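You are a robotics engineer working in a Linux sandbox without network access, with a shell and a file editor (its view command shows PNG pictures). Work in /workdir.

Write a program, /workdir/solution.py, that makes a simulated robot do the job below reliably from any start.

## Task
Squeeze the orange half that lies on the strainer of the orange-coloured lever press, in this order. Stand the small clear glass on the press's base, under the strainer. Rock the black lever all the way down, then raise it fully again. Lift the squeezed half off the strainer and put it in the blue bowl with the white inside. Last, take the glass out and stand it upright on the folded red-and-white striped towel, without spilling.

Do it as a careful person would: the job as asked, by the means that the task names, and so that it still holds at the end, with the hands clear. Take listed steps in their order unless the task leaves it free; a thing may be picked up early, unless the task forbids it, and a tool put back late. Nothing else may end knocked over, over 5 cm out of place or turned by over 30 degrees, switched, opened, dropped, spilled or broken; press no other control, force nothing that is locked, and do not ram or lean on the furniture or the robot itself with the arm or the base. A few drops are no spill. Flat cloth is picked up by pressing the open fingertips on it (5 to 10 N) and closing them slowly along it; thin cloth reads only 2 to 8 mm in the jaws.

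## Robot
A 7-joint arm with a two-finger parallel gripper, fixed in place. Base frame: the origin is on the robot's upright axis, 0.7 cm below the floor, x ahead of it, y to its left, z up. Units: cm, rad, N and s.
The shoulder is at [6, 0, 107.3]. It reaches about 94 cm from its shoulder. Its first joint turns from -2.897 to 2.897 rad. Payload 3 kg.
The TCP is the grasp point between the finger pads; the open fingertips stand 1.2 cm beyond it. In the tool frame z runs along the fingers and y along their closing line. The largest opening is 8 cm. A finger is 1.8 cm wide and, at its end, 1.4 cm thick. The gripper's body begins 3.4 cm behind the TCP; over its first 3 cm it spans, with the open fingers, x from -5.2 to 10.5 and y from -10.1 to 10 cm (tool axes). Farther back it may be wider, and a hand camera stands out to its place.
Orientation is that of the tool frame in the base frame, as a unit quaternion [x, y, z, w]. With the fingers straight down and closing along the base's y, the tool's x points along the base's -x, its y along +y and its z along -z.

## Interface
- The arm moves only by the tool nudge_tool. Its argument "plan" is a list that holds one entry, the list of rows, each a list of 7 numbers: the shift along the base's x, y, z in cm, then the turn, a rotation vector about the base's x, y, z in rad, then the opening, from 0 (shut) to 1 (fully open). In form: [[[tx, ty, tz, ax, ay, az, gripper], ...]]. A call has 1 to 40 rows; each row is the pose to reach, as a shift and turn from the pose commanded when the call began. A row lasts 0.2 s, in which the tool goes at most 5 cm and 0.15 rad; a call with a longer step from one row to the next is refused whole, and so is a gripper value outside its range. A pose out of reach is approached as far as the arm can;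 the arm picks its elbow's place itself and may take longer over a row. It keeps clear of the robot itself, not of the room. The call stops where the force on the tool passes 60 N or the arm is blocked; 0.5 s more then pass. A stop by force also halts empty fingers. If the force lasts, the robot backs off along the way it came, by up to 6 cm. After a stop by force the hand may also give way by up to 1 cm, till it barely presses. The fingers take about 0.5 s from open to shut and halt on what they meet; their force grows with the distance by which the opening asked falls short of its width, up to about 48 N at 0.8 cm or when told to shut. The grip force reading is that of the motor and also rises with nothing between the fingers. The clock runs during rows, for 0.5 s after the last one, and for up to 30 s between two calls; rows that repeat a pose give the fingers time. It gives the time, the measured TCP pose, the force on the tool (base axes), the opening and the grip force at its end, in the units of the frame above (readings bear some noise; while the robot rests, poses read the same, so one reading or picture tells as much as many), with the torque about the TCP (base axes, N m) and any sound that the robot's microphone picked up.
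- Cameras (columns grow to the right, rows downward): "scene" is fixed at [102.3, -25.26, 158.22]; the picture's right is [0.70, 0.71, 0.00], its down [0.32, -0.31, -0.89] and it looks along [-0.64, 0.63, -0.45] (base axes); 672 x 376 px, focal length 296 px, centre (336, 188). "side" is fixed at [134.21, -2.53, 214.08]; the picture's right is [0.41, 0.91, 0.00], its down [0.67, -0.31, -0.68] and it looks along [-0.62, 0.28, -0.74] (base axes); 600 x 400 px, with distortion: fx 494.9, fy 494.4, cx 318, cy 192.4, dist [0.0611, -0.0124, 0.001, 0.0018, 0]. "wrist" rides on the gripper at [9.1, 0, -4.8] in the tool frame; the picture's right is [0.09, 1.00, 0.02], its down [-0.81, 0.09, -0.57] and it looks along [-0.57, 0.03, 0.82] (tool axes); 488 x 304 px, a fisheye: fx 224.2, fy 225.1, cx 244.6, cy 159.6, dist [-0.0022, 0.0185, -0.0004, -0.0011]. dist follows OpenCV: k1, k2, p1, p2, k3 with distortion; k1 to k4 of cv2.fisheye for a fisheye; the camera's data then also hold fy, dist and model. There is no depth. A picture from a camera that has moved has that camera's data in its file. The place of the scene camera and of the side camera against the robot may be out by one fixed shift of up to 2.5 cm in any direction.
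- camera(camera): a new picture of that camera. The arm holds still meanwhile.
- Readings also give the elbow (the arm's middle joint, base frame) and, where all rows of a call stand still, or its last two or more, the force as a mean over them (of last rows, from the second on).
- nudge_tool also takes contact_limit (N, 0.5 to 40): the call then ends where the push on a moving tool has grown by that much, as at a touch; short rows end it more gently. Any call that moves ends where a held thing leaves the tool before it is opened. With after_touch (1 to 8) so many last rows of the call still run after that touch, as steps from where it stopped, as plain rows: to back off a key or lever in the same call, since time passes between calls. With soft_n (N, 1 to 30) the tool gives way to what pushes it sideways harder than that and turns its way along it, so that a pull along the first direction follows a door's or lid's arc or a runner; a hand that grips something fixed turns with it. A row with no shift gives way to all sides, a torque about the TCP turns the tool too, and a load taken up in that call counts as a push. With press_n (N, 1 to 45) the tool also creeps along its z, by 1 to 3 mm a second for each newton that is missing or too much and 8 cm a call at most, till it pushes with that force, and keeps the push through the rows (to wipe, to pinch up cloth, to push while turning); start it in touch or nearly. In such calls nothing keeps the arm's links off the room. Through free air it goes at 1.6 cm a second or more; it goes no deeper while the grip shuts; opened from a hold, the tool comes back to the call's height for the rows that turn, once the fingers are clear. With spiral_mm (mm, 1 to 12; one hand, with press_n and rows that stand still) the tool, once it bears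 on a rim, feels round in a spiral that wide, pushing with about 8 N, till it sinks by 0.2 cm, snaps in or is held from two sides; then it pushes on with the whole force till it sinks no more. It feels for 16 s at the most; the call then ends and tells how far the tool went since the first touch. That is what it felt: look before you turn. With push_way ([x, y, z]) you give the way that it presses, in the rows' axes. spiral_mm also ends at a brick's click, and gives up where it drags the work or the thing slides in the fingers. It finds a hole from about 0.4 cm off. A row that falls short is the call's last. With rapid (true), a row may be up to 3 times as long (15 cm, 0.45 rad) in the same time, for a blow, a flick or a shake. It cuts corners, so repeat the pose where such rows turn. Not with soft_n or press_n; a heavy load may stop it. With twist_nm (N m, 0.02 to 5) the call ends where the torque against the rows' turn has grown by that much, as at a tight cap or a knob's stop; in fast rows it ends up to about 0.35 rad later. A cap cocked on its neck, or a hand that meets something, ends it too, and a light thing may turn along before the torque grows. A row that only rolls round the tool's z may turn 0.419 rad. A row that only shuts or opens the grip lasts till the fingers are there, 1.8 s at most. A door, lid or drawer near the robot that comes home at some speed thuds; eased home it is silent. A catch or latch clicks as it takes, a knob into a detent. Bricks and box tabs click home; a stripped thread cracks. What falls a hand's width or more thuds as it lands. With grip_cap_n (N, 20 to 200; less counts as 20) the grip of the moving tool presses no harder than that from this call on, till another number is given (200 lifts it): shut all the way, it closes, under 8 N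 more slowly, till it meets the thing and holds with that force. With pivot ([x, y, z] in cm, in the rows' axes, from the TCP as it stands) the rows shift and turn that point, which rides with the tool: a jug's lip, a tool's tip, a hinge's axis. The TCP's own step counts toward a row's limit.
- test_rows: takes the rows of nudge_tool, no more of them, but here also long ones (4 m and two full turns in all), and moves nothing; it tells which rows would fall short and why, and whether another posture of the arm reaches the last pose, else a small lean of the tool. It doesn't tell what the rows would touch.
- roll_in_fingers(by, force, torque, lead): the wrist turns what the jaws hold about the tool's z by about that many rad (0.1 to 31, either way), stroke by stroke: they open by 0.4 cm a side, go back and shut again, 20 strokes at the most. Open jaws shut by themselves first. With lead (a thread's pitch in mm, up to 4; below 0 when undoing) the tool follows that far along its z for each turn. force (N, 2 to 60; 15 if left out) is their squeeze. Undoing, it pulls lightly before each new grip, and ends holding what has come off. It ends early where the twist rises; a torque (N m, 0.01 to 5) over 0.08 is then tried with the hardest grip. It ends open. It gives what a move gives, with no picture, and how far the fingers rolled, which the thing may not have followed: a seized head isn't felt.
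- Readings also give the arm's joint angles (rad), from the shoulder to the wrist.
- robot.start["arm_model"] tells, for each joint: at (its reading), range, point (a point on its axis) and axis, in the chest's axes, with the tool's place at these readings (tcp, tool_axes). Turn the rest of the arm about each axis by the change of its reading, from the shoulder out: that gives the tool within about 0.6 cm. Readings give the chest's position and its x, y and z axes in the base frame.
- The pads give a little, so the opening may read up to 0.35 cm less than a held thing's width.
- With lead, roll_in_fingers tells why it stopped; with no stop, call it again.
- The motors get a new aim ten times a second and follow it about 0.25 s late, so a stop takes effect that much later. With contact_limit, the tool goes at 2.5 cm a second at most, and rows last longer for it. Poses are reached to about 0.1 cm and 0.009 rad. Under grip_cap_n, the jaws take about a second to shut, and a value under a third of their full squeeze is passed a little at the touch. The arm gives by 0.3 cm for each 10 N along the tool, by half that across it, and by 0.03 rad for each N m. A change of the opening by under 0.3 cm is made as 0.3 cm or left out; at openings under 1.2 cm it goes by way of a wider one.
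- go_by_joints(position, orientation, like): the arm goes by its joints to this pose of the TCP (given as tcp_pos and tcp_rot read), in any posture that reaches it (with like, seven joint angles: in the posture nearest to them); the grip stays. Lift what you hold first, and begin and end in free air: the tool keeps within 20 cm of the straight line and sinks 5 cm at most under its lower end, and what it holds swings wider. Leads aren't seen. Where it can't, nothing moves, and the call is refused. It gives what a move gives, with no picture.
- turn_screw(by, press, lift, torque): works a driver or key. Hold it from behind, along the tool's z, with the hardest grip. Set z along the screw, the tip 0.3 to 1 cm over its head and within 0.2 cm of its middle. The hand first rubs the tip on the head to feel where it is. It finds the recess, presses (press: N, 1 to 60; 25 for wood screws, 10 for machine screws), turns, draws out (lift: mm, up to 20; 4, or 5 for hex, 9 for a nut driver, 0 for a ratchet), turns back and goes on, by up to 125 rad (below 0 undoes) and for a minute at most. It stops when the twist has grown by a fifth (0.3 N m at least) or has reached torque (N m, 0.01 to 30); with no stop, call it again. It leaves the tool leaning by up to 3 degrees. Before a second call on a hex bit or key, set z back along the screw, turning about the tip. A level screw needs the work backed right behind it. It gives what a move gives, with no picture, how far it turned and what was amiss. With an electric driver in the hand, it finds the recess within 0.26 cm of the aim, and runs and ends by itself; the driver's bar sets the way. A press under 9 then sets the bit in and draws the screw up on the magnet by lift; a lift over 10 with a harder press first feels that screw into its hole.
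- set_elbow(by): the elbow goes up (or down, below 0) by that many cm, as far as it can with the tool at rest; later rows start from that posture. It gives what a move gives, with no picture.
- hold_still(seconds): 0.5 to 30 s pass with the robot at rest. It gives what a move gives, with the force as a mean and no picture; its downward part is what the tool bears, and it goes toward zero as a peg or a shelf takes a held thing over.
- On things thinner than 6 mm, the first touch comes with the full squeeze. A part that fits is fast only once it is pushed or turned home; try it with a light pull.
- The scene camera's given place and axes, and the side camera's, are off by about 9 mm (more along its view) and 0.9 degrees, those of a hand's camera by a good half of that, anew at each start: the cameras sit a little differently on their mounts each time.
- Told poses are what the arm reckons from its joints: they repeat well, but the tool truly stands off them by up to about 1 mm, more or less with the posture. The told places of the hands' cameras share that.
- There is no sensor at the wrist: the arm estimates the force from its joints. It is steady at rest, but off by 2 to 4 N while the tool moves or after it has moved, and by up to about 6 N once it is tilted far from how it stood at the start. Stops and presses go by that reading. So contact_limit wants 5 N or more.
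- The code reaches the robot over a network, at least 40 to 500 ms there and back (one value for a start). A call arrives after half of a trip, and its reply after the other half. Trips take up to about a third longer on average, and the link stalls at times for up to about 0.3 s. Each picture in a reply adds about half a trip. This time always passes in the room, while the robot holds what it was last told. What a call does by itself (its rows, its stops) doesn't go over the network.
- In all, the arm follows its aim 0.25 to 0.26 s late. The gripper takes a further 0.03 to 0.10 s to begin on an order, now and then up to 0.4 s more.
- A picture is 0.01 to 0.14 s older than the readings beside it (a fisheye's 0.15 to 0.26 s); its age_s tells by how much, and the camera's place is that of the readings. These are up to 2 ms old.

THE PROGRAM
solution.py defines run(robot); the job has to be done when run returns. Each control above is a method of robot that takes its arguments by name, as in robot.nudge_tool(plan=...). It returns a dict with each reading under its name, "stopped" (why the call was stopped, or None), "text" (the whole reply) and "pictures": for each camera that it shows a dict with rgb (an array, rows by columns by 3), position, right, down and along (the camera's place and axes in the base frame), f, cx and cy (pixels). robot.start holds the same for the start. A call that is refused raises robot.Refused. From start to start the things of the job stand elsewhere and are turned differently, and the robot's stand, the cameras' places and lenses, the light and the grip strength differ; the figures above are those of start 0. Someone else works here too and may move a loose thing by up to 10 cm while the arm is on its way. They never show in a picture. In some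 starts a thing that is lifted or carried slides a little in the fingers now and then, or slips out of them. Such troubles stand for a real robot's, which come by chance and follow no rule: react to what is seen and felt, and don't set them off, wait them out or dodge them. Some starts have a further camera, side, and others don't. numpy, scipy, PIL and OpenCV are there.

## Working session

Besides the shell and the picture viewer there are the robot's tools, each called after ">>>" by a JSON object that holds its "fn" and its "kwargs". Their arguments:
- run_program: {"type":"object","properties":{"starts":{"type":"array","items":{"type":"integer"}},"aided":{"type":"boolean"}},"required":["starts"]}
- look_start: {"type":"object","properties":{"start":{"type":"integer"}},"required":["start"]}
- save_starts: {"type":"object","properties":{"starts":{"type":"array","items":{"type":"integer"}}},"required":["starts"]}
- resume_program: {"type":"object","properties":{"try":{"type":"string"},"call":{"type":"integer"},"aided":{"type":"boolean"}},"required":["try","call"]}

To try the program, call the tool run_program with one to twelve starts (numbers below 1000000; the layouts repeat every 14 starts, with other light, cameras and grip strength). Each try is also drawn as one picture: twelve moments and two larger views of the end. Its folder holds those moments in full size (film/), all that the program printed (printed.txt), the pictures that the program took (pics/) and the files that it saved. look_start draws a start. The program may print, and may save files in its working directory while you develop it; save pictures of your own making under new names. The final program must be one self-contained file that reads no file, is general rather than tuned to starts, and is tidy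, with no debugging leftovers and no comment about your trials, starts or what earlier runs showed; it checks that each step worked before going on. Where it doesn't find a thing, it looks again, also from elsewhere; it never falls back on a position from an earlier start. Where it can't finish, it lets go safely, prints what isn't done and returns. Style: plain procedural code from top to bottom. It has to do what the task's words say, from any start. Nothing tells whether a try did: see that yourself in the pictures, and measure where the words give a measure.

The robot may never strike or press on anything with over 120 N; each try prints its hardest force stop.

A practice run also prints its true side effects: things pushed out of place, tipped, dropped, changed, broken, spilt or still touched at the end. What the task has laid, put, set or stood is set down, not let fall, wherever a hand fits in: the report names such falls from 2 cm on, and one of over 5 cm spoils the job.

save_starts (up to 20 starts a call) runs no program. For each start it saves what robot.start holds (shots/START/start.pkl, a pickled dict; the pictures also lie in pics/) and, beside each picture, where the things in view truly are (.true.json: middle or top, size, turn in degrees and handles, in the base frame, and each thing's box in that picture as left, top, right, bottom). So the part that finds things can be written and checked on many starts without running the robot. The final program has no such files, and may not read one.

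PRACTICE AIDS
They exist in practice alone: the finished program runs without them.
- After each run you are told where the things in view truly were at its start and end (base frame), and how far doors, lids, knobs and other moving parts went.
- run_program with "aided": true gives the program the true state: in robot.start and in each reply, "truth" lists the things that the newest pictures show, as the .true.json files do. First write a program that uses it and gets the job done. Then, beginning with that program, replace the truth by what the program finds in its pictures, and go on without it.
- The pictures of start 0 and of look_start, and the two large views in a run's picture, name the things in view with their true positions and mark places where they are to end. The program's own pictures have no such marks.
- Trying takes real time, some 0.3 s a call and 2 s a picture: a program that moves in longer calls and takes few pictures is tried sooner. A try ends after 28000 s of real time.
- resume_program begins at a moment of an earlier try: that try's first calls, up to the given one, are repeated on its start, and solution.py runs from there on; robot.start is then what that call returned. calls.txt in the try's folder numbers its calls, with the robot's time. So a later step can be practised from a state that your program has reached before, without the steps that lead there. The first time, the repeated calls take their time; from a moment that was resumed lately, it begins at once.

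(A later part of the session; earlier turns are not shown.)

```bash
cd /workdir; ls; ls dev dev/parts runs; cat solution.py; cat dev/build.sh dev/ed.py dev/harness.py
```

```text
dev
pics
runs
shots
solution.py
start0
dev:
__pycache__
build.sh
common.py
ed.py
harness.py
kin.py
m_scene0.png
m_scene1.png
m_side0.png
m_side1.png
m_wrist0.png
m_wrist1.png
parts
pics.py
rig.py
rooms.pkl
show.py
sol.py
t1.py
t10.py
t11.py
t2.py
t3.py
t4.py
t5.py
t6.py
t7.py
t8.py
t9.py
z.png

dev/parts:
a_head.py
b_geom.py
c_move.py
d_cam.py
e_find.py
f_survey.py
g_task.py

runs:
002_start5
005_start5
006_start5
007_start5
008_start5
import sys
sys.path.insert(0,'/workdir/dev')
import harness
def run(robot): harness.go(robot,harness.aided,harness.peek)
#!/bin/sh
cd /workdir/dev; cat parts/*.py > sol.py; python3 -m py_compile sol.py
import re
def put(file,name,text):
    """replace top-level def `name` in parts/file by text"""
    f='/workdir/dev/parts/'+file; s=open(f).read()
    m=re.search(r'^def '+name+r'\(.*?(?=^\n\n(?:def |# ---|class )|\Z)',s,re.S|re.M)
    assert m,name
    text=text.strip('\n')
    s=s[:m.start()]+text+'\n'+s[m.end():] if text else s[:m.start()-2]+s[m.end():]
    open(f,'w').write(s)
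def sub(file,a,b):
    f='/workdir/dev/parts/'+file; s=open(f).read(); assert s.count(a)==1,(s.count(a),a); open(f,'w').write(s.replace(a,b))
def add(file,text):
    open('/workdir/dev/parts/'+file,'a').write('\n\n'+text.strip('\n')+'\n')
import pickle, sys, time, traceback, numpy as np
np.set_printoptions(precision=2,suppress=True,linewidth=200)
class Rec:
    def __init__(s,robot):
        s.r=robot; s.start=robot.start; s.Refused=robot.Refused; s.log=[('start',{},dict(robot.start))]; s.T={}; s.tr(robot.start); s.job=None
    def tr(s,d):
        for t in d.get('truth') or []: s.T[t['name']]=t
    def __getattr__(s,name):
        def f(**k):
            fr=sys._getframe(1); st=[]
            while fr:
                if fr.f_code.co_filename.endswith('sol.py'):
                    st.append(f'{fr.f_code.co_name}:{fr.f_lineno}'); s.job=fr.f_locals.get('job',s.job)
                fr=fr.f_back
            extra={'stack':st[::-1][1:],'job':{a:b for a,b in (s.job or {}).items() if a in ('press','room','glass','towel','bowl','mount','counter','glass height','fit','orange')}}
            try: d=getattr(s.r,name)(**k)
            except s.Refused as e:
                s.log.append(('refused',k,dict(extra,stopped='REFUSED '+name+' '+str(e),text='',pictures={}))); raise
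            s.log.append((name,k,dict(d,**extra))); s.tr(d); return d
        return f
def go(robot,patch=None,after=None):
    import sol as S
    r=Rec(robot); t=time.process_time()
    if patch: patch(S,r)
    try:
        try: S.run(r)
        except Exception: traceback.print_exc(limit=-3,file=sys.stdout)
        if after: after(S,r)
    finally:
        pickle.dump(r.log,open('log.pkl','wb')); open('sol.txt','w').write(open(S.__file__).read()); print('cpu',round(time.process_time()-t))
def aided(S,r):
    from common import truepress
    def cal(job,views): job['counter']=r.T['citrus press stand']['top'][2]-2
    def fp(job,views): job['press']=truepress(S,r.T)
    def thing(n):
        def f(job,views,around,half):
            t=r.T[n]
            if 'glass' in n: job['glass height']=t['size'][2]
            return np.array([*t['centre'][:2],job['counter']])
        return f
    S.calibrate,S.fit_press,S.find_glass,S.find_towel,S.find_bowl=cal,fp,thing('juice glass'),thing('folded tea towel'),thing('cereal bowl')
def peek(S,r):
    r.hold_still(seconds=2); r.camera(camera='wrist'); r.camera(camera='scene')
```

```bash
cd /workdir/dev; cat parts/a_head.py parts/b_geom.py parts/c_move.py
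```

```text
"""Squeeze an orange half with a lever press, then put the half in the bowl and the glass on the towel.

Lengths are in cm and angles in rad. A pose or frame is a pair (position, matrix whose columns are the axes).
The dict `job` carries the robot, its last reading and all that has been found so far.
"""
import itertools

import cv2
import numpy as np
from scipy import ndimage, optimize
from scipy.spatial.transform import Rotation

DEG = np.pi / 180
UP = np.array([0.0, 0.0, 1.0])

# The arm with all joints at zero, from the shoulder.
JOINT_POINTS = np.array([[0, 0, 0], [0, 0, 0], [0, 0, 31.6], [8.25, 0, 31.6], [0, 0, 70], [0, 0, 70], [-8.8, 0, 80.7]])
JOINT_AXES = np.eye(3)[[2, 1, 2, 1, 2, 1, 2]]
TCP_AT_ZERO = np.array([-8.8, 0, 90.7])
STRAIGHT_ELBOW = 0.47
# Balls that cover the arm (link, x, y, z, radius) and, in the tool's axes, the hand (x, y, z, radius).
ARM_BALLS = np.array([
    [2, 0, 0, 21, 7.5], [2, 8.25, 5.5, 31.6, 7], [3, 8.25, -5.5, 31.6, 7], [3, 0, 0, 41, 7], [4, 0, 1, 49, 7],
    [4, 0, 7, 55, 4.5], [4, 0, 9, 62, 4.5], [4, 0, 8, 70, 6], [5, 0, 0, 70, 6], [5, -8.8, 0, 66.5, 5.7],
    [5, -8.8, 0, 72, 5.5]])
HAND_BALLS = np.array(
    [[0, y, -5.5, 2.1] for y in np.linspace(-8.3, 8.3, 9)] + [[0, y, -7.8, 3.0] for y in np.linspace(-7.4, 7.4, 5)]
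    + [[0, 0, -12.8, 4.6], [0, 6, -12.3, 3], [0, -6, -12.3, 3], [10, 0, -6.1, 1.9], [6, 0, -8, 1.2], [-3.6, 0, -7, 2.3],
       [0, 4.6, 0.3, 0.9], [0, -4.6, 0.3, 0.9], [0, 5.2, -2, 1.3], [0, -5.2, -2, 1.3]])
BALL_LINKS = np.r_[ARM_BALLS[:, 0], [6] * len(HAND_BALLS)].astype(int)
BALL_POINTS = np.r_[ARM_BALLS[:, 1:4], HAND_BALLS[:, :3] + TCP_AT_ZERO]
BALL_RADII = np.r_[ARM_BALLS[:, 4], HAND_BALLS[:, 3]]

# The press in its own frame: origin on the middle of the grate, x to the right, y toward the column.
GRATE_HEIGHT, GRATE_RADIUS = 2.0, 4.9
BASE_HALF_WIDTH, BASE_FRONT, BASE_BACK, BASE_CORNER = 8.5, -21.5, 9.5, 7.0
FUNNEL_TIP, RING_TOP, RING_RADIUS = 10.8, 13.9, 5.2
HINGE = np.array([0.0, 7.8, 19.2])
LEVER_UP, LEVER_LENGTH, HANDLE_WIDTH = 62 * DEG, 28.3, 2.6
SEAT = np.array([0.0, 0.35, 13.2])
ORANGE_RADIUS = 3.6
BOWL_RADIUS, BOWL_HEIGHT, BOWL_FLOOR = 7.4, 5.9, 0.9
TOWEL_HALF, TOWEL_HEIGHT = 8.0, 1.7
# A typical glass; its radii go with its height, which is measured.
GLASS_HEIGHT, RIM_RATIO, FOOT_RATIO = 8.9, 0.365, 0.28
# Worktops are about this high. It only seeds the measurement.
USUAL_COUNTER = 91.5


class Failure(Exception):
    """A step that can't be completed."""


# ---------------------------------------------------------------- geometry

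def turn_z(angle):
    return Rotation.from_rotvec(UP * angle).as_matrix()


def heading(angle):
    return np.array([np.cos(angle), np.sin(angle), 0.0])


def azimuth(vector):
    return np.arctan2(vector[1], vector[0])


def to_world(frame, points):
    return frame[0] + np.asarray(points, float) @ frame[1].T


def to_local(frame, points):
    return (points - frame[0]) @ frame[1]


def at_height(point, z):
    return np.array([point[0], point[1], z])


def shifted(pose, shift):
    return pose[0] + shift, pose[1]


def aim(yaw, pitch, camera_up=False):
    """Tool axes for fingers that point along yaw, dip by pitch and close level."""
    z = heading(yaw) * np.cos(pitch) - UP * np.sin(pitch)
    y = heading(yaw + np.pi / 2) * (-1 if camera_up else 1)
    return np.c_[np.cross(y, z), y, z]


def bearing(job, point):
    return azimuth(point - job["shoulder"])


def outside_rectangle(x, y, xs, ys, corner=0.0):
    """Signed distance to a rectangle with round corners."""
    dx = np.maximum(xs[0] - x, x - xs[1]) + corner
    dy = np.maximum(ys[0] - y, y - ys[1]) + corner
    return np.hypot(np.maximum(dx, 0), np.maximum(dy, 0)) + np.minimum(np.maximum(dx, dy), 0) - corner


def outside_base(x, y):
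    return outside_rectangle(x, y, (-BASE_HALF_WIDTH, BASE_HALF_WIDTH), (BASE_FRONT, BASE_BACK), BASE_CORNER)


# ---------------------------------------------------------------- planning

def link_frames(job, postures):
    """How each link is turned and shifted from the zero posture, for many postures at once."""
    turn = np.tile(np.eye(3), (len(postures), 1, 1))
    shift = np.tile(job["shoulder"], (len(postures), 1))
    turns, shifts = [], []
    for point, axis, angle in zip(JOINT_POINTS, JOINT_AXES, postures.T):
        cross = np.cross(np.eye(3), axis)
        joint = np.eye(3) + np.sin(angle)[:, None, None] * cross + (1 - np.cos(angle))[:, None, None] * (cross @ cross)
        shift = shift + turn @ point
        turn = turn @ joint
        shift = shift - turn @ point
        turns.append(turn)
        shifts.append(shift)
    return np.stack(turns, 1), np.stack(shifts, 1)


def tool_poses(job, postures):
    turns, shifts = link_frames(job, postures)
    return turns[:, 6] @ TCP_AT_ZERO + shifts[:, 6], turns[:, 6]


def reach(job, postures, positions, axes, rounds):
    """Move each posture to its pose with the least joint motion, as the arm does. Also gives how far it misses."""
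    for _ in range(rounds):
        turns, shifts = link_frames(job, postures)
        tcp = turns[:, 6] @ TCP_AT_ZERO + shifts[:, 6]
        twist = Rotation.from_matrix(axes @ turns[:, 6].transpose(0, 2, 1)).as_rotvec()
        error = np.c_[(positions - tcp) / 30, twist]
        lines = np.einsum("njab,jb->nja", turns, JOINT_AXES)
        points = np.einsum("njab,jb->nja", turns, JOINT_POINTS) + shifts
        columns = np.concatenate([np.cross(lines, tcp[:, None] - points) / 30, lines], 2)
        square = columns.transpose(0, 2, 1) @ columns + 1e-3 * np.eye(6)
        step = (columns @ np.linalg.solve(square, error[..., None]))[..., 0]
        step /= np.maximum(1, np.abs(step).max(1, keepdims=True) / 0.3)
        postures = np.clip(postures + step, job["low"], job["high"])
    return postures, np.linalg.norm(error, axis=1)


def solids(job, ignore):
    """What the arm has to keep off: (frame, x range, y range, z range, corner radius) for each."""
    def post(point, radius, height):
        return (np.asarray(point, float), np.eye(3)), (-radius, radius), (-radius, radius), (0, height), radius

    room, press = job["room"], job["press"]
    door = to_world(room, [-71, 33, 0]), room[1] @ turn_z(32 * DEG)
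    lever = to_world(press, HINGE), press[1] @ Rotation.from_rotvec([np.pi / 2 - LEVER_UP, 0, 0]).as_matrix()
    found = {
        "counter": (room, (-300, 0), (0, 70), (-90, 0), 0),
        "drawers": (room, (-300, 0), (-25, 0), (-90, -4), 0),
        "wall": (room, (-300, 20), (61, 90), (0, 150), 0),
        "half wall": (room, (-0.5, 14), (-2, 70), (-90, 25), 0),
        "ledge": (room, (-7, 20), (-6, 70), (21, 30), 0),
        "cabinet": (room, (-125, -70), (32, 70), (47, 150), 0),
        "door ajar": (door, (-48, 0), (-2, 25), (47, 150), 0),
        "trunk": post(job["shoulder"] - 40 * UP, 11, 48),
        "mast": post(job["shoulder"] + [-23, 20, -40], 5, 90),
        "mast head": post(job["shoulder"] + [-21, 21, 42], 12, 16),
        "base": (press, (-BASE_HALF_WIDTH, BASE_HALF_WIDTH), (BASE_FRONT, BASE_BACK), (-5, 0), BASE_CORNER),
        "column": (press, (-2.3, 2.3), (5.6, 9.6), (0, 21), 1),
        "strainer": post(to_world(press, SEAT - 1.2 * UP), RING_RADIUS, RING_TOP - SEAT[2] + 1.2),
        "plunger": (lever, (-3.4, 3.4), (-3.2, 0), (4, 11), 0),
        "lever": (lever, (-1.4, 1.4), (-1.4, 1.4), (0, LEVER_LENGTH), 1.4),
    }
    for name, radius, height in (("bowl", BOWL_RADIUS + 0.5, BOWL_HEIGHT), ("towel", 1.3 * TOWEL_HALF, TOWEL_HEIGHT),
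                                 ("glass", 4.0, GLASS_HEIGHT + 1)):
        if name in job:
            found[name] = post(job[name], radius, height)
    return [solid for name, solid in found.items() if name not in ignore]


def gaps(job, postures, ignore=()):
    """The free distance round each ball of the arm, for each posture."""
    turns, shifts = link_frames(job, postures)
    balls = np.einsum("njab,jb->nja", turns[:, BALL_LINKS], BALL_POINTS) + shifts[:, BALL_LINKS]
    nearest = np.inf
    for frame, xs, ys, zs, corner in solids(job, ignore):
        x, y, z = np.moveaxis(to_local(frame, balls), -1, 0)
        nearest = np.minimum(nearest, outside_rectangle(outside_rectangle(x, y, xs, ys, corner), z, (-np.inf, 0), zs))
    return nearest - BALL_RADII


def seed_postures(job, pose):
    """Elbow-up postures from which to look for a way to hold this pose."""
    toward = bearing(job, pose[0])
    wrist = [0.0, 1.3, 0.0]
    if pose[1][2, 0] > 0.9:
        side = np.sign(np.sin(azimuth(pose[1][:, 2]) - toward))
        wrist = [1.8 * side, 1.0, 0.5 * side]
    return [[toward + swing, lean, -swing, 2.0, *wrist] for swing, lean in ((0, 0.2), (0.9, 0.6), (-0.9, 0.6))]


def best_route(job, options, ignore=(), from_here=False, least_gap=-0.3):
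    """Of (penalty, poses) options, the one that the arm can follow with most room to spare.

    Gives its poses and the posture to begin it in, or None.
    """
    if from_here:
        options = [(penalty, [job["pose"]] + poses) for penalty, poses in options]
    starts = [(k, seed) for k, (_, poses) in enumerate(options)
              for seed in ([job["posture"]] if from_here else seed_postures(job, poses[0]))]
    which = np.array([k for k, _ in starts])
    positions = np.array([[pose[0] for pose in poses] for _, poses in options])[which]
    axes = np.array([[pose[1] for pose in poses] for _, poses in options])[which]
    first, miss = reach(job, np.array([seed for _, seed in starts]), positions[:, 0], axes[:, 0], 30)
    postures, gap = first, gaps(job, first, ignore)
    allowed = np.minimum(gap - 0.3, least_gap) if from_here else least_gap
    slack = np.minimum(first - job["low"], job["high"] - first)
    travel = np.abs(first - job["posture"]).max(1)
    for leg in range(1, positions.shape[1]):
        shift = positions[:, leg] - positions[:, leg - 1]
        twist = Rotation.from_matrix(axes[:, leg] @ axes[:, leg - 1].transpose(0, 2, 1)).as_rotvec()
        steps = 1 + int(max(np.linalg.norm(shift, axis=1).max() / 3, np.linalg.norm(twist, axis=1).max() / 0.2))
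        for part in np.arange(1, steps + 1) / steps:
            before = postures
            postures, off = reach(job, postures, positions[:, leg - 1] + part * shift,
                                  Rotation.from_rotvec(part * twist).as_matrix() @ axes[:, leg - 1], 3)
            miss = np.maximum(miss, off)
            gap = np.minimum(gap, gaps(job, postures, ignore))
            slack = np.minimum(slack, np.minimum(postures - job["low"], job["high"] - postures))
            travel += np.abs(postures - before).max(1)
    cost = np.array([penalty for penalty, _ in options])[which] + 0.15 * travel
    cost += 2 * np.exp(-np.maximum(gap, -3) / 1.2).sum(1) + 4 * np.exp(-slack / 0.15).sum(1)
    cost[(miss > 0.006) | (gap < allowed).any(1)] = np.inf
    best = np.argmin(cost)
    if np.isinf(cost[best]):
        return None
    return options[which[best]][1][int(from_here):], first[best]


def free_way(job, goal, ignore):
    """Postures to pass through on the way to the goal posture, with room all along."""
    start = job["posture"]
    ends = gaps(job, np.array([start, goal]), ignore)
    parts = np.linspace(0, 1, 16)[:, None]
    chance = np.random.default_rng(0)
    for spread, count, margin in ((0, 1, 4), (0.3, 150, 4), (0.6, 300, 4), (0.5, 400, 2), (1.0, 600, 1)):
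        vias = np.clip((start + goal) / 2 + chance.normal(0, spread, (count, 7)), job["low"], job["high"])[:, None]
        ways = np.concatenate([start + parts * (vias - start), vias + parts * (goal - vias)], 1)
        gap = gaps(job, ways.reshape(-1, 7), ignore).reshape(count, -1, len(BALL_RADII))
        wanted = margin
        for posture, end_gap in zip((start, goal), ends):
            wanted = np.minimum(wanted, end_gap - 0.3 + 3 * np.abs(ways - posture).max(2, keepdims=True))
        length = np.linalg.norm(np.diff(ways, axis=1), axis=2).sum(1)
        length[(gap < wanted).any((1, 2))] = np.inf
        if np.isfinite(length.min()):
            return [vias[np.argmin(length), 0], goal] if spread else [goal]
    return None


# ---------------------------------------------------------------- moving

def note(job, reading):
    job["reading"] = reading
    job["pose"] = np.array(reading["tcp_pos"], float), Rotation.from_quat(reading["tcp_rot"]).as_matrix()
    job["posture"] = np.array(reading["joint angles"], float)


def follow(job, poses, origin=None, **limits):
    """One row for each pose, counted from origin or else from where the tool is. True unless the call was stopped."""
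    origin = origin or job["pose"]
    for begin in range(0, len(poses), 40):
        batch = poses[begin:begin + 40]
        rows = [np.r_[position - origin[0], Rotation.from_matrix(axes @ origin[1].T).as_rotvec(), job["grip"]].tolist()
                for position, axes in batch]
        note(job, job["robot"].nudge_tool(plan=[rows], **limits))
        if job["reading"]["stopped"]:
            return False
        origin = batch[-1]
    return True


def glide(job, goals, step=2.5, **limits):
    """Straight lines through the goal poses, eased at both ends, at up to `step` cm a row."""
    poses = []
    for start, goal in zip([job["pose"]] + goals, goals):
        shift = goal[0] - start[0]
        twist = Rotation.from_matrix(goal[1] @ start[1].T).as_rotvec()
        count = 1 + int(max(np.linalg.norm(shift) / step, np.linalg.norm(twist) / 0.1))
        pace = np.convolve(np.ones(count), np.ones(3 if step > 1 else 1))
        for part in np.cumsum(pace) / pace.sum():
            poses.append((start[0] + part * shift, Rotation.from_rotvec(part * twist).as_matrix() @ start[1]))
    return follow(job, poses + poses[-1:], **limits)


def feel_toward(job, goal, step=0.5, limit=7):
    """Move to the goal but stop at a touch. True if it got there. A stop counts as a touch only if it repeats."""
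    for attempt in range(5):
        before = job["pose"][0]
        if glide(job, [goal], step, contact_limit=limit) or np.linalg.norm(job["pose"][0] - goal[0]) < 0.15:
            return True
        if attempt and np.linalg.norm(job["pose"][0] - before) < 0.3:
            break
        step, limit = min(step, 0.25), 5
    return False


def set_grip(job, grip, **limits):
    job["grip"] = grip
    follow(job, [job["pose"]] * 6, **limits)
    return job["reading"]["opening"]


def travel(job, posture, ignore=()):
    """Take the empty hand through free air to another posture. True if it got there."""
    robot = job["robot"]
    way = free_way(job, posture, ignore)
    for goal in way or []:
        count = 1 + int(np.abs(goal - job["posture"]).max() / 0.9)
        stops = np.linspace(job["posture"], goal, count + 1)[1:]
        for like, position, axes in zip(stops, *tool_poses(job, stops)):
            try:
                note(job, robot.go_by_joints(position=position.tolist(), like=like.tolist(),
                                             orientation=Rotation.from_matrix(axes).as_quat().tolist()))
            except robot.Refused:
                follow(job, list(zip(*tool_poses(job, np.linspace(job["posture"], like, 36)))))
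            if job["reading"]["stopped"]:
                return False
    return way is not None


def begin_route(job, options, ignore=(), least_gap=-0.3):
    """Choose the best option and bring the empty hand to its first pose. Gives the option's poses, or None."""
    options = list(options)
    for _ in range(3):
        choice = best_route(job, options, ignore, least_gap=least_gap) if options else None
        if choice is None:
            break
        poses, posture = choice
        if travel(job, posture) and glide(job, poses[:1], 1):
            return poses
        options = [option for option in options if option[1][0] is not poses[0]]
    return None
```

```bash
cd /workdir/dev; cat parts/d_cam.py parts/e_find.py parts/f_survey.py parts/g_task.py
```

```text
# ---------------------------------------------------------------- cameras

def project(view, points):
    """Pixel (column, row) of each point; far outside the picture where the camera can't see it."""
    x, y, z = np.moveaxis(to_local(view["frame"], points), -1, 0)
    lens, radius = view["lens"], np.hypot(x, y) + 1e-9
    angle = np.arctan2(radius, z)
    k = lens.get("dist", np.zeros(4))
    if lens.get("model") == "fisheye":
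        seen, spread = angle < 1.05, angle * np.polyval([*k[::-1], 1], angle ** 2)
    else:
        seen, spread = angle < 1.0, np.tan(angle) * np.polyval([k[1], k[0], 1], np.tan(angle) ** 2)
    pixels = np.stack([lens["cx"] + lens["f"] * spread * x / radius,
                       lens["cy"] + lens.get("fy", lens["f"]) * spread * y / radius], -1) - 0.5
    return np.where(seen[..., None], pixels, -1e4)


def sample(view, layer, points):
    """The values of a picture-sized layer where the points appear; 0 outside the picture."""
    pixels = project(view, points).astype(np.float32).reshape(-1, points.shape[-2], 2)
    values = cv2.remap(layer, pixels[..., 0], pixels[..., 1], cv2.INTER_LINEAR)
    return values.reshape(points.shape[:-1] + layer.shape[2:])


def blur(image, sigma):
    return cv2.GaussianBlur(image.astype(np.float32), (0, 0), sigma)


def ramp(value, zero, one):
    return np.clip((value - zero) / (one - zero), 0, 1).astype(np.float32)


def corrected(frame, mount):
    """A hand camera's frame, given the error of its mount (shift, then turn, in its own axes)."""
    return to_world(frame, mount[:3]), frame[1] @ Rotation.from_rotvec(mount[3:]).as_matrix()


def make_view(job, picture, on_hand):
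    """A picture with its camera, the pixels that aren't hidden by the hand, and how much each is of each colour."""
    told = np.array(picture["position"], float), np.c_[picture["right"], picture["down"], picture["along"]]
    rgb = np.asarray(picture["rgb"], np.float32)
    view = {"lens": picture, "told": told, "frame": corrected(told, job["mount"]) if on_hand else told, "rgb": rgb}
    hidden = np.zeros(rgb.shape[:2], np.uint8)
    if on_hand:
        inner = job["reading"]["opening"] / 2
        for side in (-1, 1):
            corners = [[x, side * (inner + y), z] for x in (-1.1, 1.1) for z in np.linspace(1.2, -3.4, 6)
                       for y in (0, 1.9 - 0.4 * z)]
            pixels = project(view, to_world(job["pose"], corners))
            cv2.fillConvexPoly(hidden, cv2.convexHull(pixels[pixels[:, 0] > -1e3].astype(np.int32)), 1)
        hidden = cv2.dilate(hidden, np.ones((15, 15), np.uint8))
    view["open"] = (1 - hidden).astype(np.float32)
    red, green, blue = np.moveaxis(np.log(blur(rgb, 0.6) + 6), -1, 0)
    warm, yellow = red - green, green - blue
    view["orange"] = ramp(warm, 0.15, 0.3) * ramp(yellow - 0.6 * warm, -0.03, 0.1)
    view["red"] = ramp(warm, 0.25, 0.45) * ramp(yellow - 0.5 * warm, 0.05, -0.05)
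    view["green"] = ramp(blur(warm, 1), -0.07, -0.2) * ramp(blur(yellow, 1), -0.2, -0.1) * ramp(rgb[..., 0], 130, 90)
    view["white"] = ramp(np.hypot(warm, yellow - 0.04), 0.3, 0.2) * ramp(rgb.min(2), 55, 85)
    return view


def look(job, camera="wrist"):
    return make_view(job, job["robot"].camera(camera=camera)["pictures"][camera], camera == "wrist")


def grid(centre, half, step):
    """A level square of points round the centre."""
    ticks = np.arange(-int(half / step), int(half / step) + 1) * step
    x, y = np.meshgrid(ticks, ticks)
    return centre + np.stack([x, y, np.zeros_like(x)], -1)


def evidence(views, layer_of, points):
    """The mean of a layer over the views that see each point."""
    total = sum(sample(view, np.dstack([layer_of(view) * view["open"], view["open"]]), points) for view in views)
    return total[..., 0] / np.maximum(total[..., 1], 1)


def match(layers, points, half, angles=(0.0,)):
    """Where templates fit grids of scores best; layers holds (scores, shape(x, y)). Gives the fit and its frame."""
    step = points[0, 1, 0] - points[0, 0, 0]
    best = -np.inf, None
    for angle in angles:
        x, y, _ = np.moveaxis(grid(np.zeros(3), half, step) @ turn_z(angle), -1, 0)
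        fit = 0
        for scores, shape in layers:
            template = shape(x, y).astype(np.float32)
            fit += cv2.filter2D(scores.astype(np.float32), -1, template / np.abs(template).sum() / len(layers),
                                borderType=cv2.BORDER_CONSTANT)
        if fit.max() > best[0]:
            best = fit.max(), (points.reshape(-1, 3)[fit.argmax()], turn_z(angle))
    return best


def inside_and_border(distance, border):
    """A template that is 1 inside a shape and -1 in a border round it."""
    return np.clip(-2 * distance, -1, 1) * (distance < border)


# ---------------------------------------------------------------- finding things

def find_press(job, views):
    """The press's frame to a centimetre or two, from level cuts through its base, column and fruit; or None."""
    def cut(height):
        return evidence(views, lambda view: view["orange"] - view["green"], points + height * UP)

    points = grid(at_height(job["shoulder"], job["counter"] + GRATE_HEIGHT), 115, 1.0)
    layers = [(3 * cut(0), lambda x, y: inside_and_border(outside_base(x, y), 3) * (np.hypot(x, y) > GRATE_RADIUS)),
              (0.5 * cut(9), lambda x, y: np.hypot(x, y - HINGE[1]) < 2.5),
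              (0.5 * cut(15), lambda x, y: (np.hypot(x, y - HINGE[1]) < 2.5) | (np.hypot(x, y) < 3))]
    fit, frame = match(layers, points, 25, np.arange(0, 360, 4) * DEG)
    job["fit"] = fit
    return frame if fit > 0.35 else None


def find_room(job, views):
    """The frame at the corner where the counter's front edge meets the half wall, or None."""
    def corner(x, y):
        distance = np.maximum(x, -y)
        return np.clip(-distance, -1, 1) * (np.abs(distance) < 10) * (x > -100) * (y < 55)

    press = job["press"]
    points = grid(at_height(press[0], job["counter"]), 110, 1.0)
    scores = evidence(views, lambda view: 2 * view["green"] + view["orange"] + view["red"], points)
    scores = np.minimum(2 * scores, 2) - evidence(views, lambda view: view["open"], points)
    fit, frame = match([(scores, corner)], points, 102, azimuth(press[1][:, 0]) + np.arange(-45, 46, 1.5) * DEG)
    return frame if fit > 0.25 else None


def find_towel(job, views, around, half):
    """The middle of the striped towel, on the counter, or None."""
    step = 0.4
    points = grid(at_height(around, job["counter"] + TOWEL_HEIGHT), half, step)
    red = evidence(views, lambda view: view["red"], points) * on_counter(job, points)
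    cloth = cv2.morphologyEx(red, cv2.MORPH_CLOSE, cv2.getStructuringElement(cv2.MORPH_ELLIPSE, (9, 9)))
    scores = cloth - evidence(views, lambda view: view["green"], points)
    sides = (-TOWEL_HALF, TOWEL_HALF)
    fit, frame = match([(scores, lambda x, y: inside_and_border(outside_rectangle(x, y, sides, sides), 3.3))],
                       points, 15, np.arange(0, 90, 3) * DEG)
    job["fit"] = fit
    return at_height(frame[0], job["counter"]) if fit > 0.25 else None


def find_bowl(job, views, around, half):
    """The middle of the bowl, on the counter, or None. Seen in the plane of its rim, its inside is a white disc."""
    points = grid(at_height(around, job["counter"] + BOWL_HEIGHT), half, 0.3)
    scores = evidence(views, lambda view: view["white"] - view["green"], points) * on_counter(job, points)
    fit, frame = match([(scores, lambda x, y: inside_and_border(np.hypot(x, y) - BOWL_RADIUS + 0.3, 3))], points, 11)
    job["fit"] = fit
    return at_height(frame[0], job["counter"]) if fit > 0.35 else None


def on_counter(job, points):
    x, y, _ = np.moveaxis(to_local(job["room"], points), -1, 0)
    return (x > -125) & (x < 0) & (y > 0) & (y < 62)


def calibrate(job, views):
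    pass


def fit_press(job, views):
    pass


def find_glass(job, views, around, half):
    pass


# ---------------------------------------------------------------- looking round

def look_at(job, target, swing, distance, dip):
    """A wrist picture of the target from about this far, this steeply and this much to the side; or None."""
    options = []
    for yaw, far, steep in itertools.product(np.array([0, -15, 15, -35, 35]) * DEG, (1, 0.8, 1.25, 1.6),
                                             np.array([0, -14, 14, -28, 28]) * DEG):
        axes = aim(bearing(job, target) + swing + yaw, dip + steep + 35 * DEG)
        eye = job["eye"][0] + far * distance * job["eye"][1][:, 2]
        options.append((3 * abs(yaw) + 4 * abs(np.log(far)) + 3 * abs(steep), [(target - axes @ eye, axes)]))
    return look(job) if begin_route(job, options, least_gap=3) else None


def first_look(job):
    """Find the press and the counter roughly, turning the hand about if the first pictures don't show them."""
    pictures = job["robot"].start["pictures"]
    views = [make_view(job, picture, name == "wrist") for name, picture in pictures.items()]
    eye = views[list(pictures).index("wrist")]["told"]
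    job["eye"] = to_local(job["pose"], eye[0]), job["pose"][1].T @ eye[1]
    position, axes = job["pose"]
    for turn in (0, 0.9, -0.9):
        if turn:
            glide(job, [(position, turn_z(turn) @ axes)])
            views += [look(job), look(job, "scene")]
        job["press"] = find_press(job, views)
        job["room"] = job["press"] and find_room(job, views)
        if job["room"]:
            return
    raise Failure("I can't find the press on the counter")


def survey(job):
    """Look over the counter with the wrist camera and measure where everything stands."""
    first_look(job)
    views = []
    for along, swing, distance, dip in ((5, 0, 55, 55), (15, -30, 42, 55), (0, 0, 30, 50), (-15, -35, 32, 55),
                                        (-25, 0, 36, 75), (-30, 35, 34, 50), (-38, -20, 30, 50)):
        target = to_world(job["room"], [to_local(job["room"], job["press"][0])[0] + along, 24, 0])
        view = look_at(job, target, swing * DEG, distance, dip * DEG)
        views += [view] if view else []
        if view and len(views) < 3:
            job["press"] = find_press(job, views) or job["press"]
            job["room"] = find_room(job, views) or job["room"]
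    job["survey"] = views
    calibrate(job, views)
    fit_press(job, views)
    job["room"] = find_room(job, views) or job["room"]
    middle = to_world(job["room"], [-60, 30, 0])
    for name, find in (("towel", find_towel), ("bowl", find_bowl), ("glass", find_glass)):
        place = find(job, views, middle, 70)
        if place is None:
            raise Failure("I can't find the " + name)
        job[name] = place


# ---------------------------------------------------------------- the glass

def glass_pose(job, foot, yaw, back=0.0, lift=0.0):
    """The hand round a glass standing at foot, or that far back from it and above it.

    The hand is nearly level with its camera on top, so that the strainer passes between the two.
    """
    tall = job["glass height"]
    height = np.clip(16.0 - job["eye"][0][0], tall - 2.0, tall - 1.2)
    short = max(0.5, RIM_RATIO * tall - 2.7)
    return foot - (short + back) * heading(yaw) + (height + lift) * UP, aim(yaw, 10 * DEG, camera_up=True)


def slants(job, point):
    """Ways for the level hand to face a point. The wrist stays off the counter only if it comes in at a slant."""
    return bearing(job, point) - np.array([18, 30, 45, 62, 80, 100]) * DEG


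def press_yaws(job):
    inward = azimuth(job["press"][1][:, 1])
    yaws = inward - np.arange(-10, 81, 10) * DEG
    return [yaw for yaw in yaws if 0.2 < np.sin(bearing(job, job["press"][0]) - yaw) < 0.93]


def ways_to_press(job, lifted):
    """Options for carrying the glass from where it was lifted to under the strainer."""
    grate, clear = job["press"][0], min(2.0, FUNNEL_TIP + 0.5 - job["glass height"])
    options = []
    for yaw, back in itertools.product(press_yaws(job), (0, 9)):
        gate = glass_pose(job, grate, yaw, 12, clear)
        raised = at_height(lifted[0], gate[0][2]), lifted[1]
        aside = shifted(raised, -back * heading(azimuth(lifted[1][:, 2])))
        options.append((back / 20, [raised, aside, gate, glass_pose(job, grate, yaw, 7, clear),
                                    glass_pose(job, grate, yaw, 0, 0.6)]))
    return options


def pick_up_glass(job):
    for _ in range(5):
        foot = job["glass"]
        options = [(penalty, [glass_pose(job, foot, yaw, 12, 12), glass_pose(job, foot, yaw, 6.5, 0.5),
                              glass_pose(job, foot, yaw)] + poses)
                   for yaw in slants(job, foot) for penalty, poses in ways_to_press(job, glass_pose(job, foot, yaw))]
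        route = begin_route(job, options, ignore=("glass",))
        if route is None:
            raise Failure("I can't reach the glass")
        yaw = azimuth(route[0][1][:, 2])
        for back, lift in ((12, 12), (10, 5), (6.5, 0.5)):
            glide(job, [glass_pose(job, job["glass"], yaw, back, lift)], 1.5)
            job["glass"] = find_glass(job, [look(job)], job["glass"], 12)
            if np.linalg.norm(job["glass"] - foot) > 2:
                glide(job, [route[0]])
                break
        else:
            feel_toward(job, glass_pose(job, job["glass"], yaw))
            if set_grip(job, 0, grip_cap_n=200) > 5:
                return
    raise Failure("I can't get hold of the glass")


def stand_glass_under_strainer(job):
    pick_up_glass(job)
    choice = best_route(job, ways_to_press(job, job["pose"]), ("glass",), from_here=True)
    raised, aside, gate, sill, inside = choice[0]
    for pose in (raised, aside, gate, sill):
        if not glide(job, [pose], 1.5):
            raise Failure("glass lost")
        look(job)
    feel_toward(job, shifted(sill, -3 * UP), 0.2, 6)
    level = job["pose"][0][2] + 0.6
    glide(job, [(at_height(sill[0], level), sill[1])], 0.5)
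    feel_toward(job, (at_height(inside[0], level), inside[1]))
    feel_toward(job, (at_height(inside[0], level - 1.5), inside[1]), 0.15, 6)
    set_grip(job, 1)
    job["glass"], job["press yaw"] = job["press"][0], azimuth(inside[1][:, 2])
    glide(job, [shifted(job["pose"], -7 * heading(job["press yaw"])), gate], 1)
    look(job)
    glide(job, [shifted(gate, 6 * UP)])


def stand_glass_on_towel(job):
    grate, yaw = job["press"][0], job["press yaw"]
    clear = min(2.0, FUNNEL_TIP + 0.5 - job["glass height"])
    gate, inside = glass_pose(job, grate, yaw, 12, clear), glass_pose(job, grate, yaw)

    def ways():
        top = job["towel"] + TOWEL_HEIGHT * UP
        return [(0, [glass_pose(job, top, way, 14, 2), glass_pose(job, top, way, 0, 1.5), glass_pose(job, top, way),
                     glass_pose(job, top, way, 8)]) for way in slants(job, top)]

    if not begin_route(job, [(penalty, [gate, shifted(inside, 0.6 * UP), gate] + poses) for penalty, poses in ways()], ("glass",)):
        raise Failure("no way to the towel")
    look(job)
    glide(job, [glass_pose(job, grate, yaw, 6.5)], 1)
    feel_toward(job, inside)
    set_grip(job, 0, grip_cap_n=200)
    if not glide(job, [shifted(inside, 0.6 * UP), glass_pose(job, grate, yaw, 7, 0.6), gate], 0.7):
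        raise Failure("glass lost")
    look(job)
    for _ in range(4):
        route = best_route(job, ways(), ("glass",), from_here=True)[0]
        if not glide(job, route[:1], 1.5):
            raise Failure("glass lost")
        towel, job["towel"] = job["towel"], find_towel(job, [look(job)], job["towel"], 28)
        if np.linalg.norm(towel - job["towel"]) < 2:
            break
    if not glide(job, route[1:2], 1.5):
        raise Failure("glass lost")
    look(job)
    feel_toward(job, shifted(route[2], -2 * UP), 0.15, 6)
    set_grip(job, 1)
    glide(job, [shifted(job["pose"], route[3][0] - route[2][0])], 1)
    look(job)
    glide(job, [shifted(route[0], 6 * UP)])
    look(job)


# ---------------------------------------------------------------- the lever

def lever_pose(job, angle, pitch):
    press = job["press"]
    grip = HINGE + (LEVER_LENGTH - 3.0) * np.array([0, -np.cos(angle), np.sin(angle)])
    return to_world(press, grip), aim(azimuth(press[1][:, 1]), pitch)


def lever_angle(job):
    _, y, z = to_local(job["press"], job["pose"][0]) - HINGE
    return np.arctan2(z, -y)


def rock_lever(job):
    def arc(angles, top, bottom):
        return [lever_pose(job, angle, np.interp(angle, [0, LEVER_UP], [bottom, top])) for angle in angles]

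    options = []
    for top, bottom in itertools.product(np.arange(30, 101, 10) * DEG, np.arange(45, 91, 7.5) * DEG):
        poses = arc(np.linspace(LEVER_UP, -4 * DEG, 6), top, bottom)
        options.append((abs(top - bottom - 20 * DEG) + 2 * max(0, 65 * DEG - bottom),
                        [shifted(poses[0], -8 * poses[0][1][:, 2])] + poses))
    route = begin_route(job, options, ignore=("lever",))
    if route is None:
        raise Failure("I can't reach the lever")
    top, bottom = (np.arctan2(-pose[1][2, 2], -pose[1][2, 0]) for pose in (route[1], route[-1]))
    look(job)
    feel_toward(job, route[1])
    set_grip(job, 0, grip_cap_n=200)
    angle = 4 * DEG
    follow(job, arc(np.linspace(LEVER_UP, angle, 36), top, bottom))
    stalls = 0
    while stalls < 2 and angle > -10 * DEG and not job["reading"]["stopped"]:
        before = lever_angle(job)
        origin, goal = arc([angle, angle - 0.8 * DEG], top, bottom)
        follow(job, [goal] * 2, origin)
        angle -= 0.8 * DEG
        stalls = stalls + 1 if before - lever_angle(job) < 0.25 * DEG else 0
    note(job, job["robot"].hold_still(seconds=2))
    look(job)
    poses = arc(np.linspace(angle, LEVER_UP, 40), top, bottom)
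    follow(job, poses, poses[0])
    look(job)
    set_grip(job, 1)
    glide(job, route[:1])
    look(job)


# ---------------------------------------------------------------- the orange

def ways_to_bowl(job):
    bowl, options = job["bowl"], []
    for swing, pitch, short in itertools.product(np.array([0, -20, 20, -40, 40, -65]) * DEG,
                                                 np.array([64, 72, 82, 56, 46]) * DEG, (0, 1.5)):
        yaw = bearing(job, bowl) + swing
        down = bowl - short * heading(yaw) + np.interp(pitch, [45 * DEG, 64 * DEG], [6.5, 4.5]) * UP, aim(yaw, pitch)
        options.append((abs(swing) + 10 * max(0, 64 * DEG - pitch) + 3 * abs(pitch - 64 * DEG) + short / 2,
                        [(at_height(down[0], bowl[2] + 17) - 6 * heading(yaw), down[1]), shifted(down, 8 * UP), down]))
    return options


def move_orange_to_bowl(job):
    press = job["press"]
    options = []
    for swing, pitch in itertools.product(np.array([0, -18, 18, -36, 36]) * DEG, np.array([45, 38]) * DEG):
        yaw = azimuth(press[1][:, 1]) + swing
        over = to_world(press, at_height(SEAT, RING_TOP + 3.3)), aim(yaw, pitch)
        options.append((abs(swing) + 5 * abs(pitch - 45 * DEG), [shifted(over, -11 * heading(yaw)), over, shifted(over, -1.3 * UP)]))
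    route = begin_route(job, options)
    if route is None:
        raise Failure("I can't reach the orange")
    look(job)
    feel_toward(job, route[1])
    feel_toward(job, shifted(route[1], -3 * UP), 0.15, 6)
    glide(job, [shifted(job["pose"], 0.15 * UP)], 0.5)
    set_grip(job, 0, grip_cap_n=30)
    if not glide(job, route[1::-1], 1):
        raise Failure("orange lost")
    look(job)
    for _ in range(4):
        side = to_world(press, [12, -16, 16])
        options = [(penalty + len(via), [(point, job["pose"][1]) for point in via] + poses)
                   for penalty, poses in ways_to_bowl(job) for via in ([job["pose"][0]], [side])]
        route = best_route(job, options, from_here=True)[0]
        if not glide(job, route[:2], 2):
            raise Failure("orange lost")
        bowl, job["bowl"] = job["bowl"], find_bowl(job, [look(job)], job["bowl"], 25)
        if np.linalg.norm(bowl - job["bowl"]) < 1:
            break
    if not glide(job, route[2:3], 1.5):
        raise Failure("orange lost")
    look(job)
    feel_toward(job, shifted(route[3], -2.5 * UP), 0.3, 6)
    set_grip(job, 1)
    glide(job, [route[2]], 1.5)
    look(job)
    glide(job, [route[1]])
    look(job)


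# ---------------------------------------------------------------- the job

def run(robot):
    start = robot.start
    model = start["arm_model"]
    low, high = np.array(model["range"], float).T
    low[3] = STRAIGHT_ELBOW
    job = {"robot": robot, "shoulder": np.add(start["chest position"], model["point"][0]), "low": low, "high": high,
           "grip": 1.0, "mount": np.zeros(6), "counter": USUAL_COUNTER, "glass height": GLASS_HEIGHT}
    note(job, start)
    steps = [(survey, "finding the things"), (stand_glass_under_strainer, "standing the glass under the strainer"),
             (rock_lever, "rocking the lever"), (move_orange_to_bowl, "putting the orange half in the bowl"),
             (stand_glass_on_towel, "standing the glass on the towel")]
    for number, (step, _) in enumerate(steps):
        try:
            step(job)
        except (Failure, robot.Refused) as trouble:
            print(f"Stopped: {trouble}. Not done: {', '.join(name for _, name in steps[number:])}.")
            return
    print("Done.")
```

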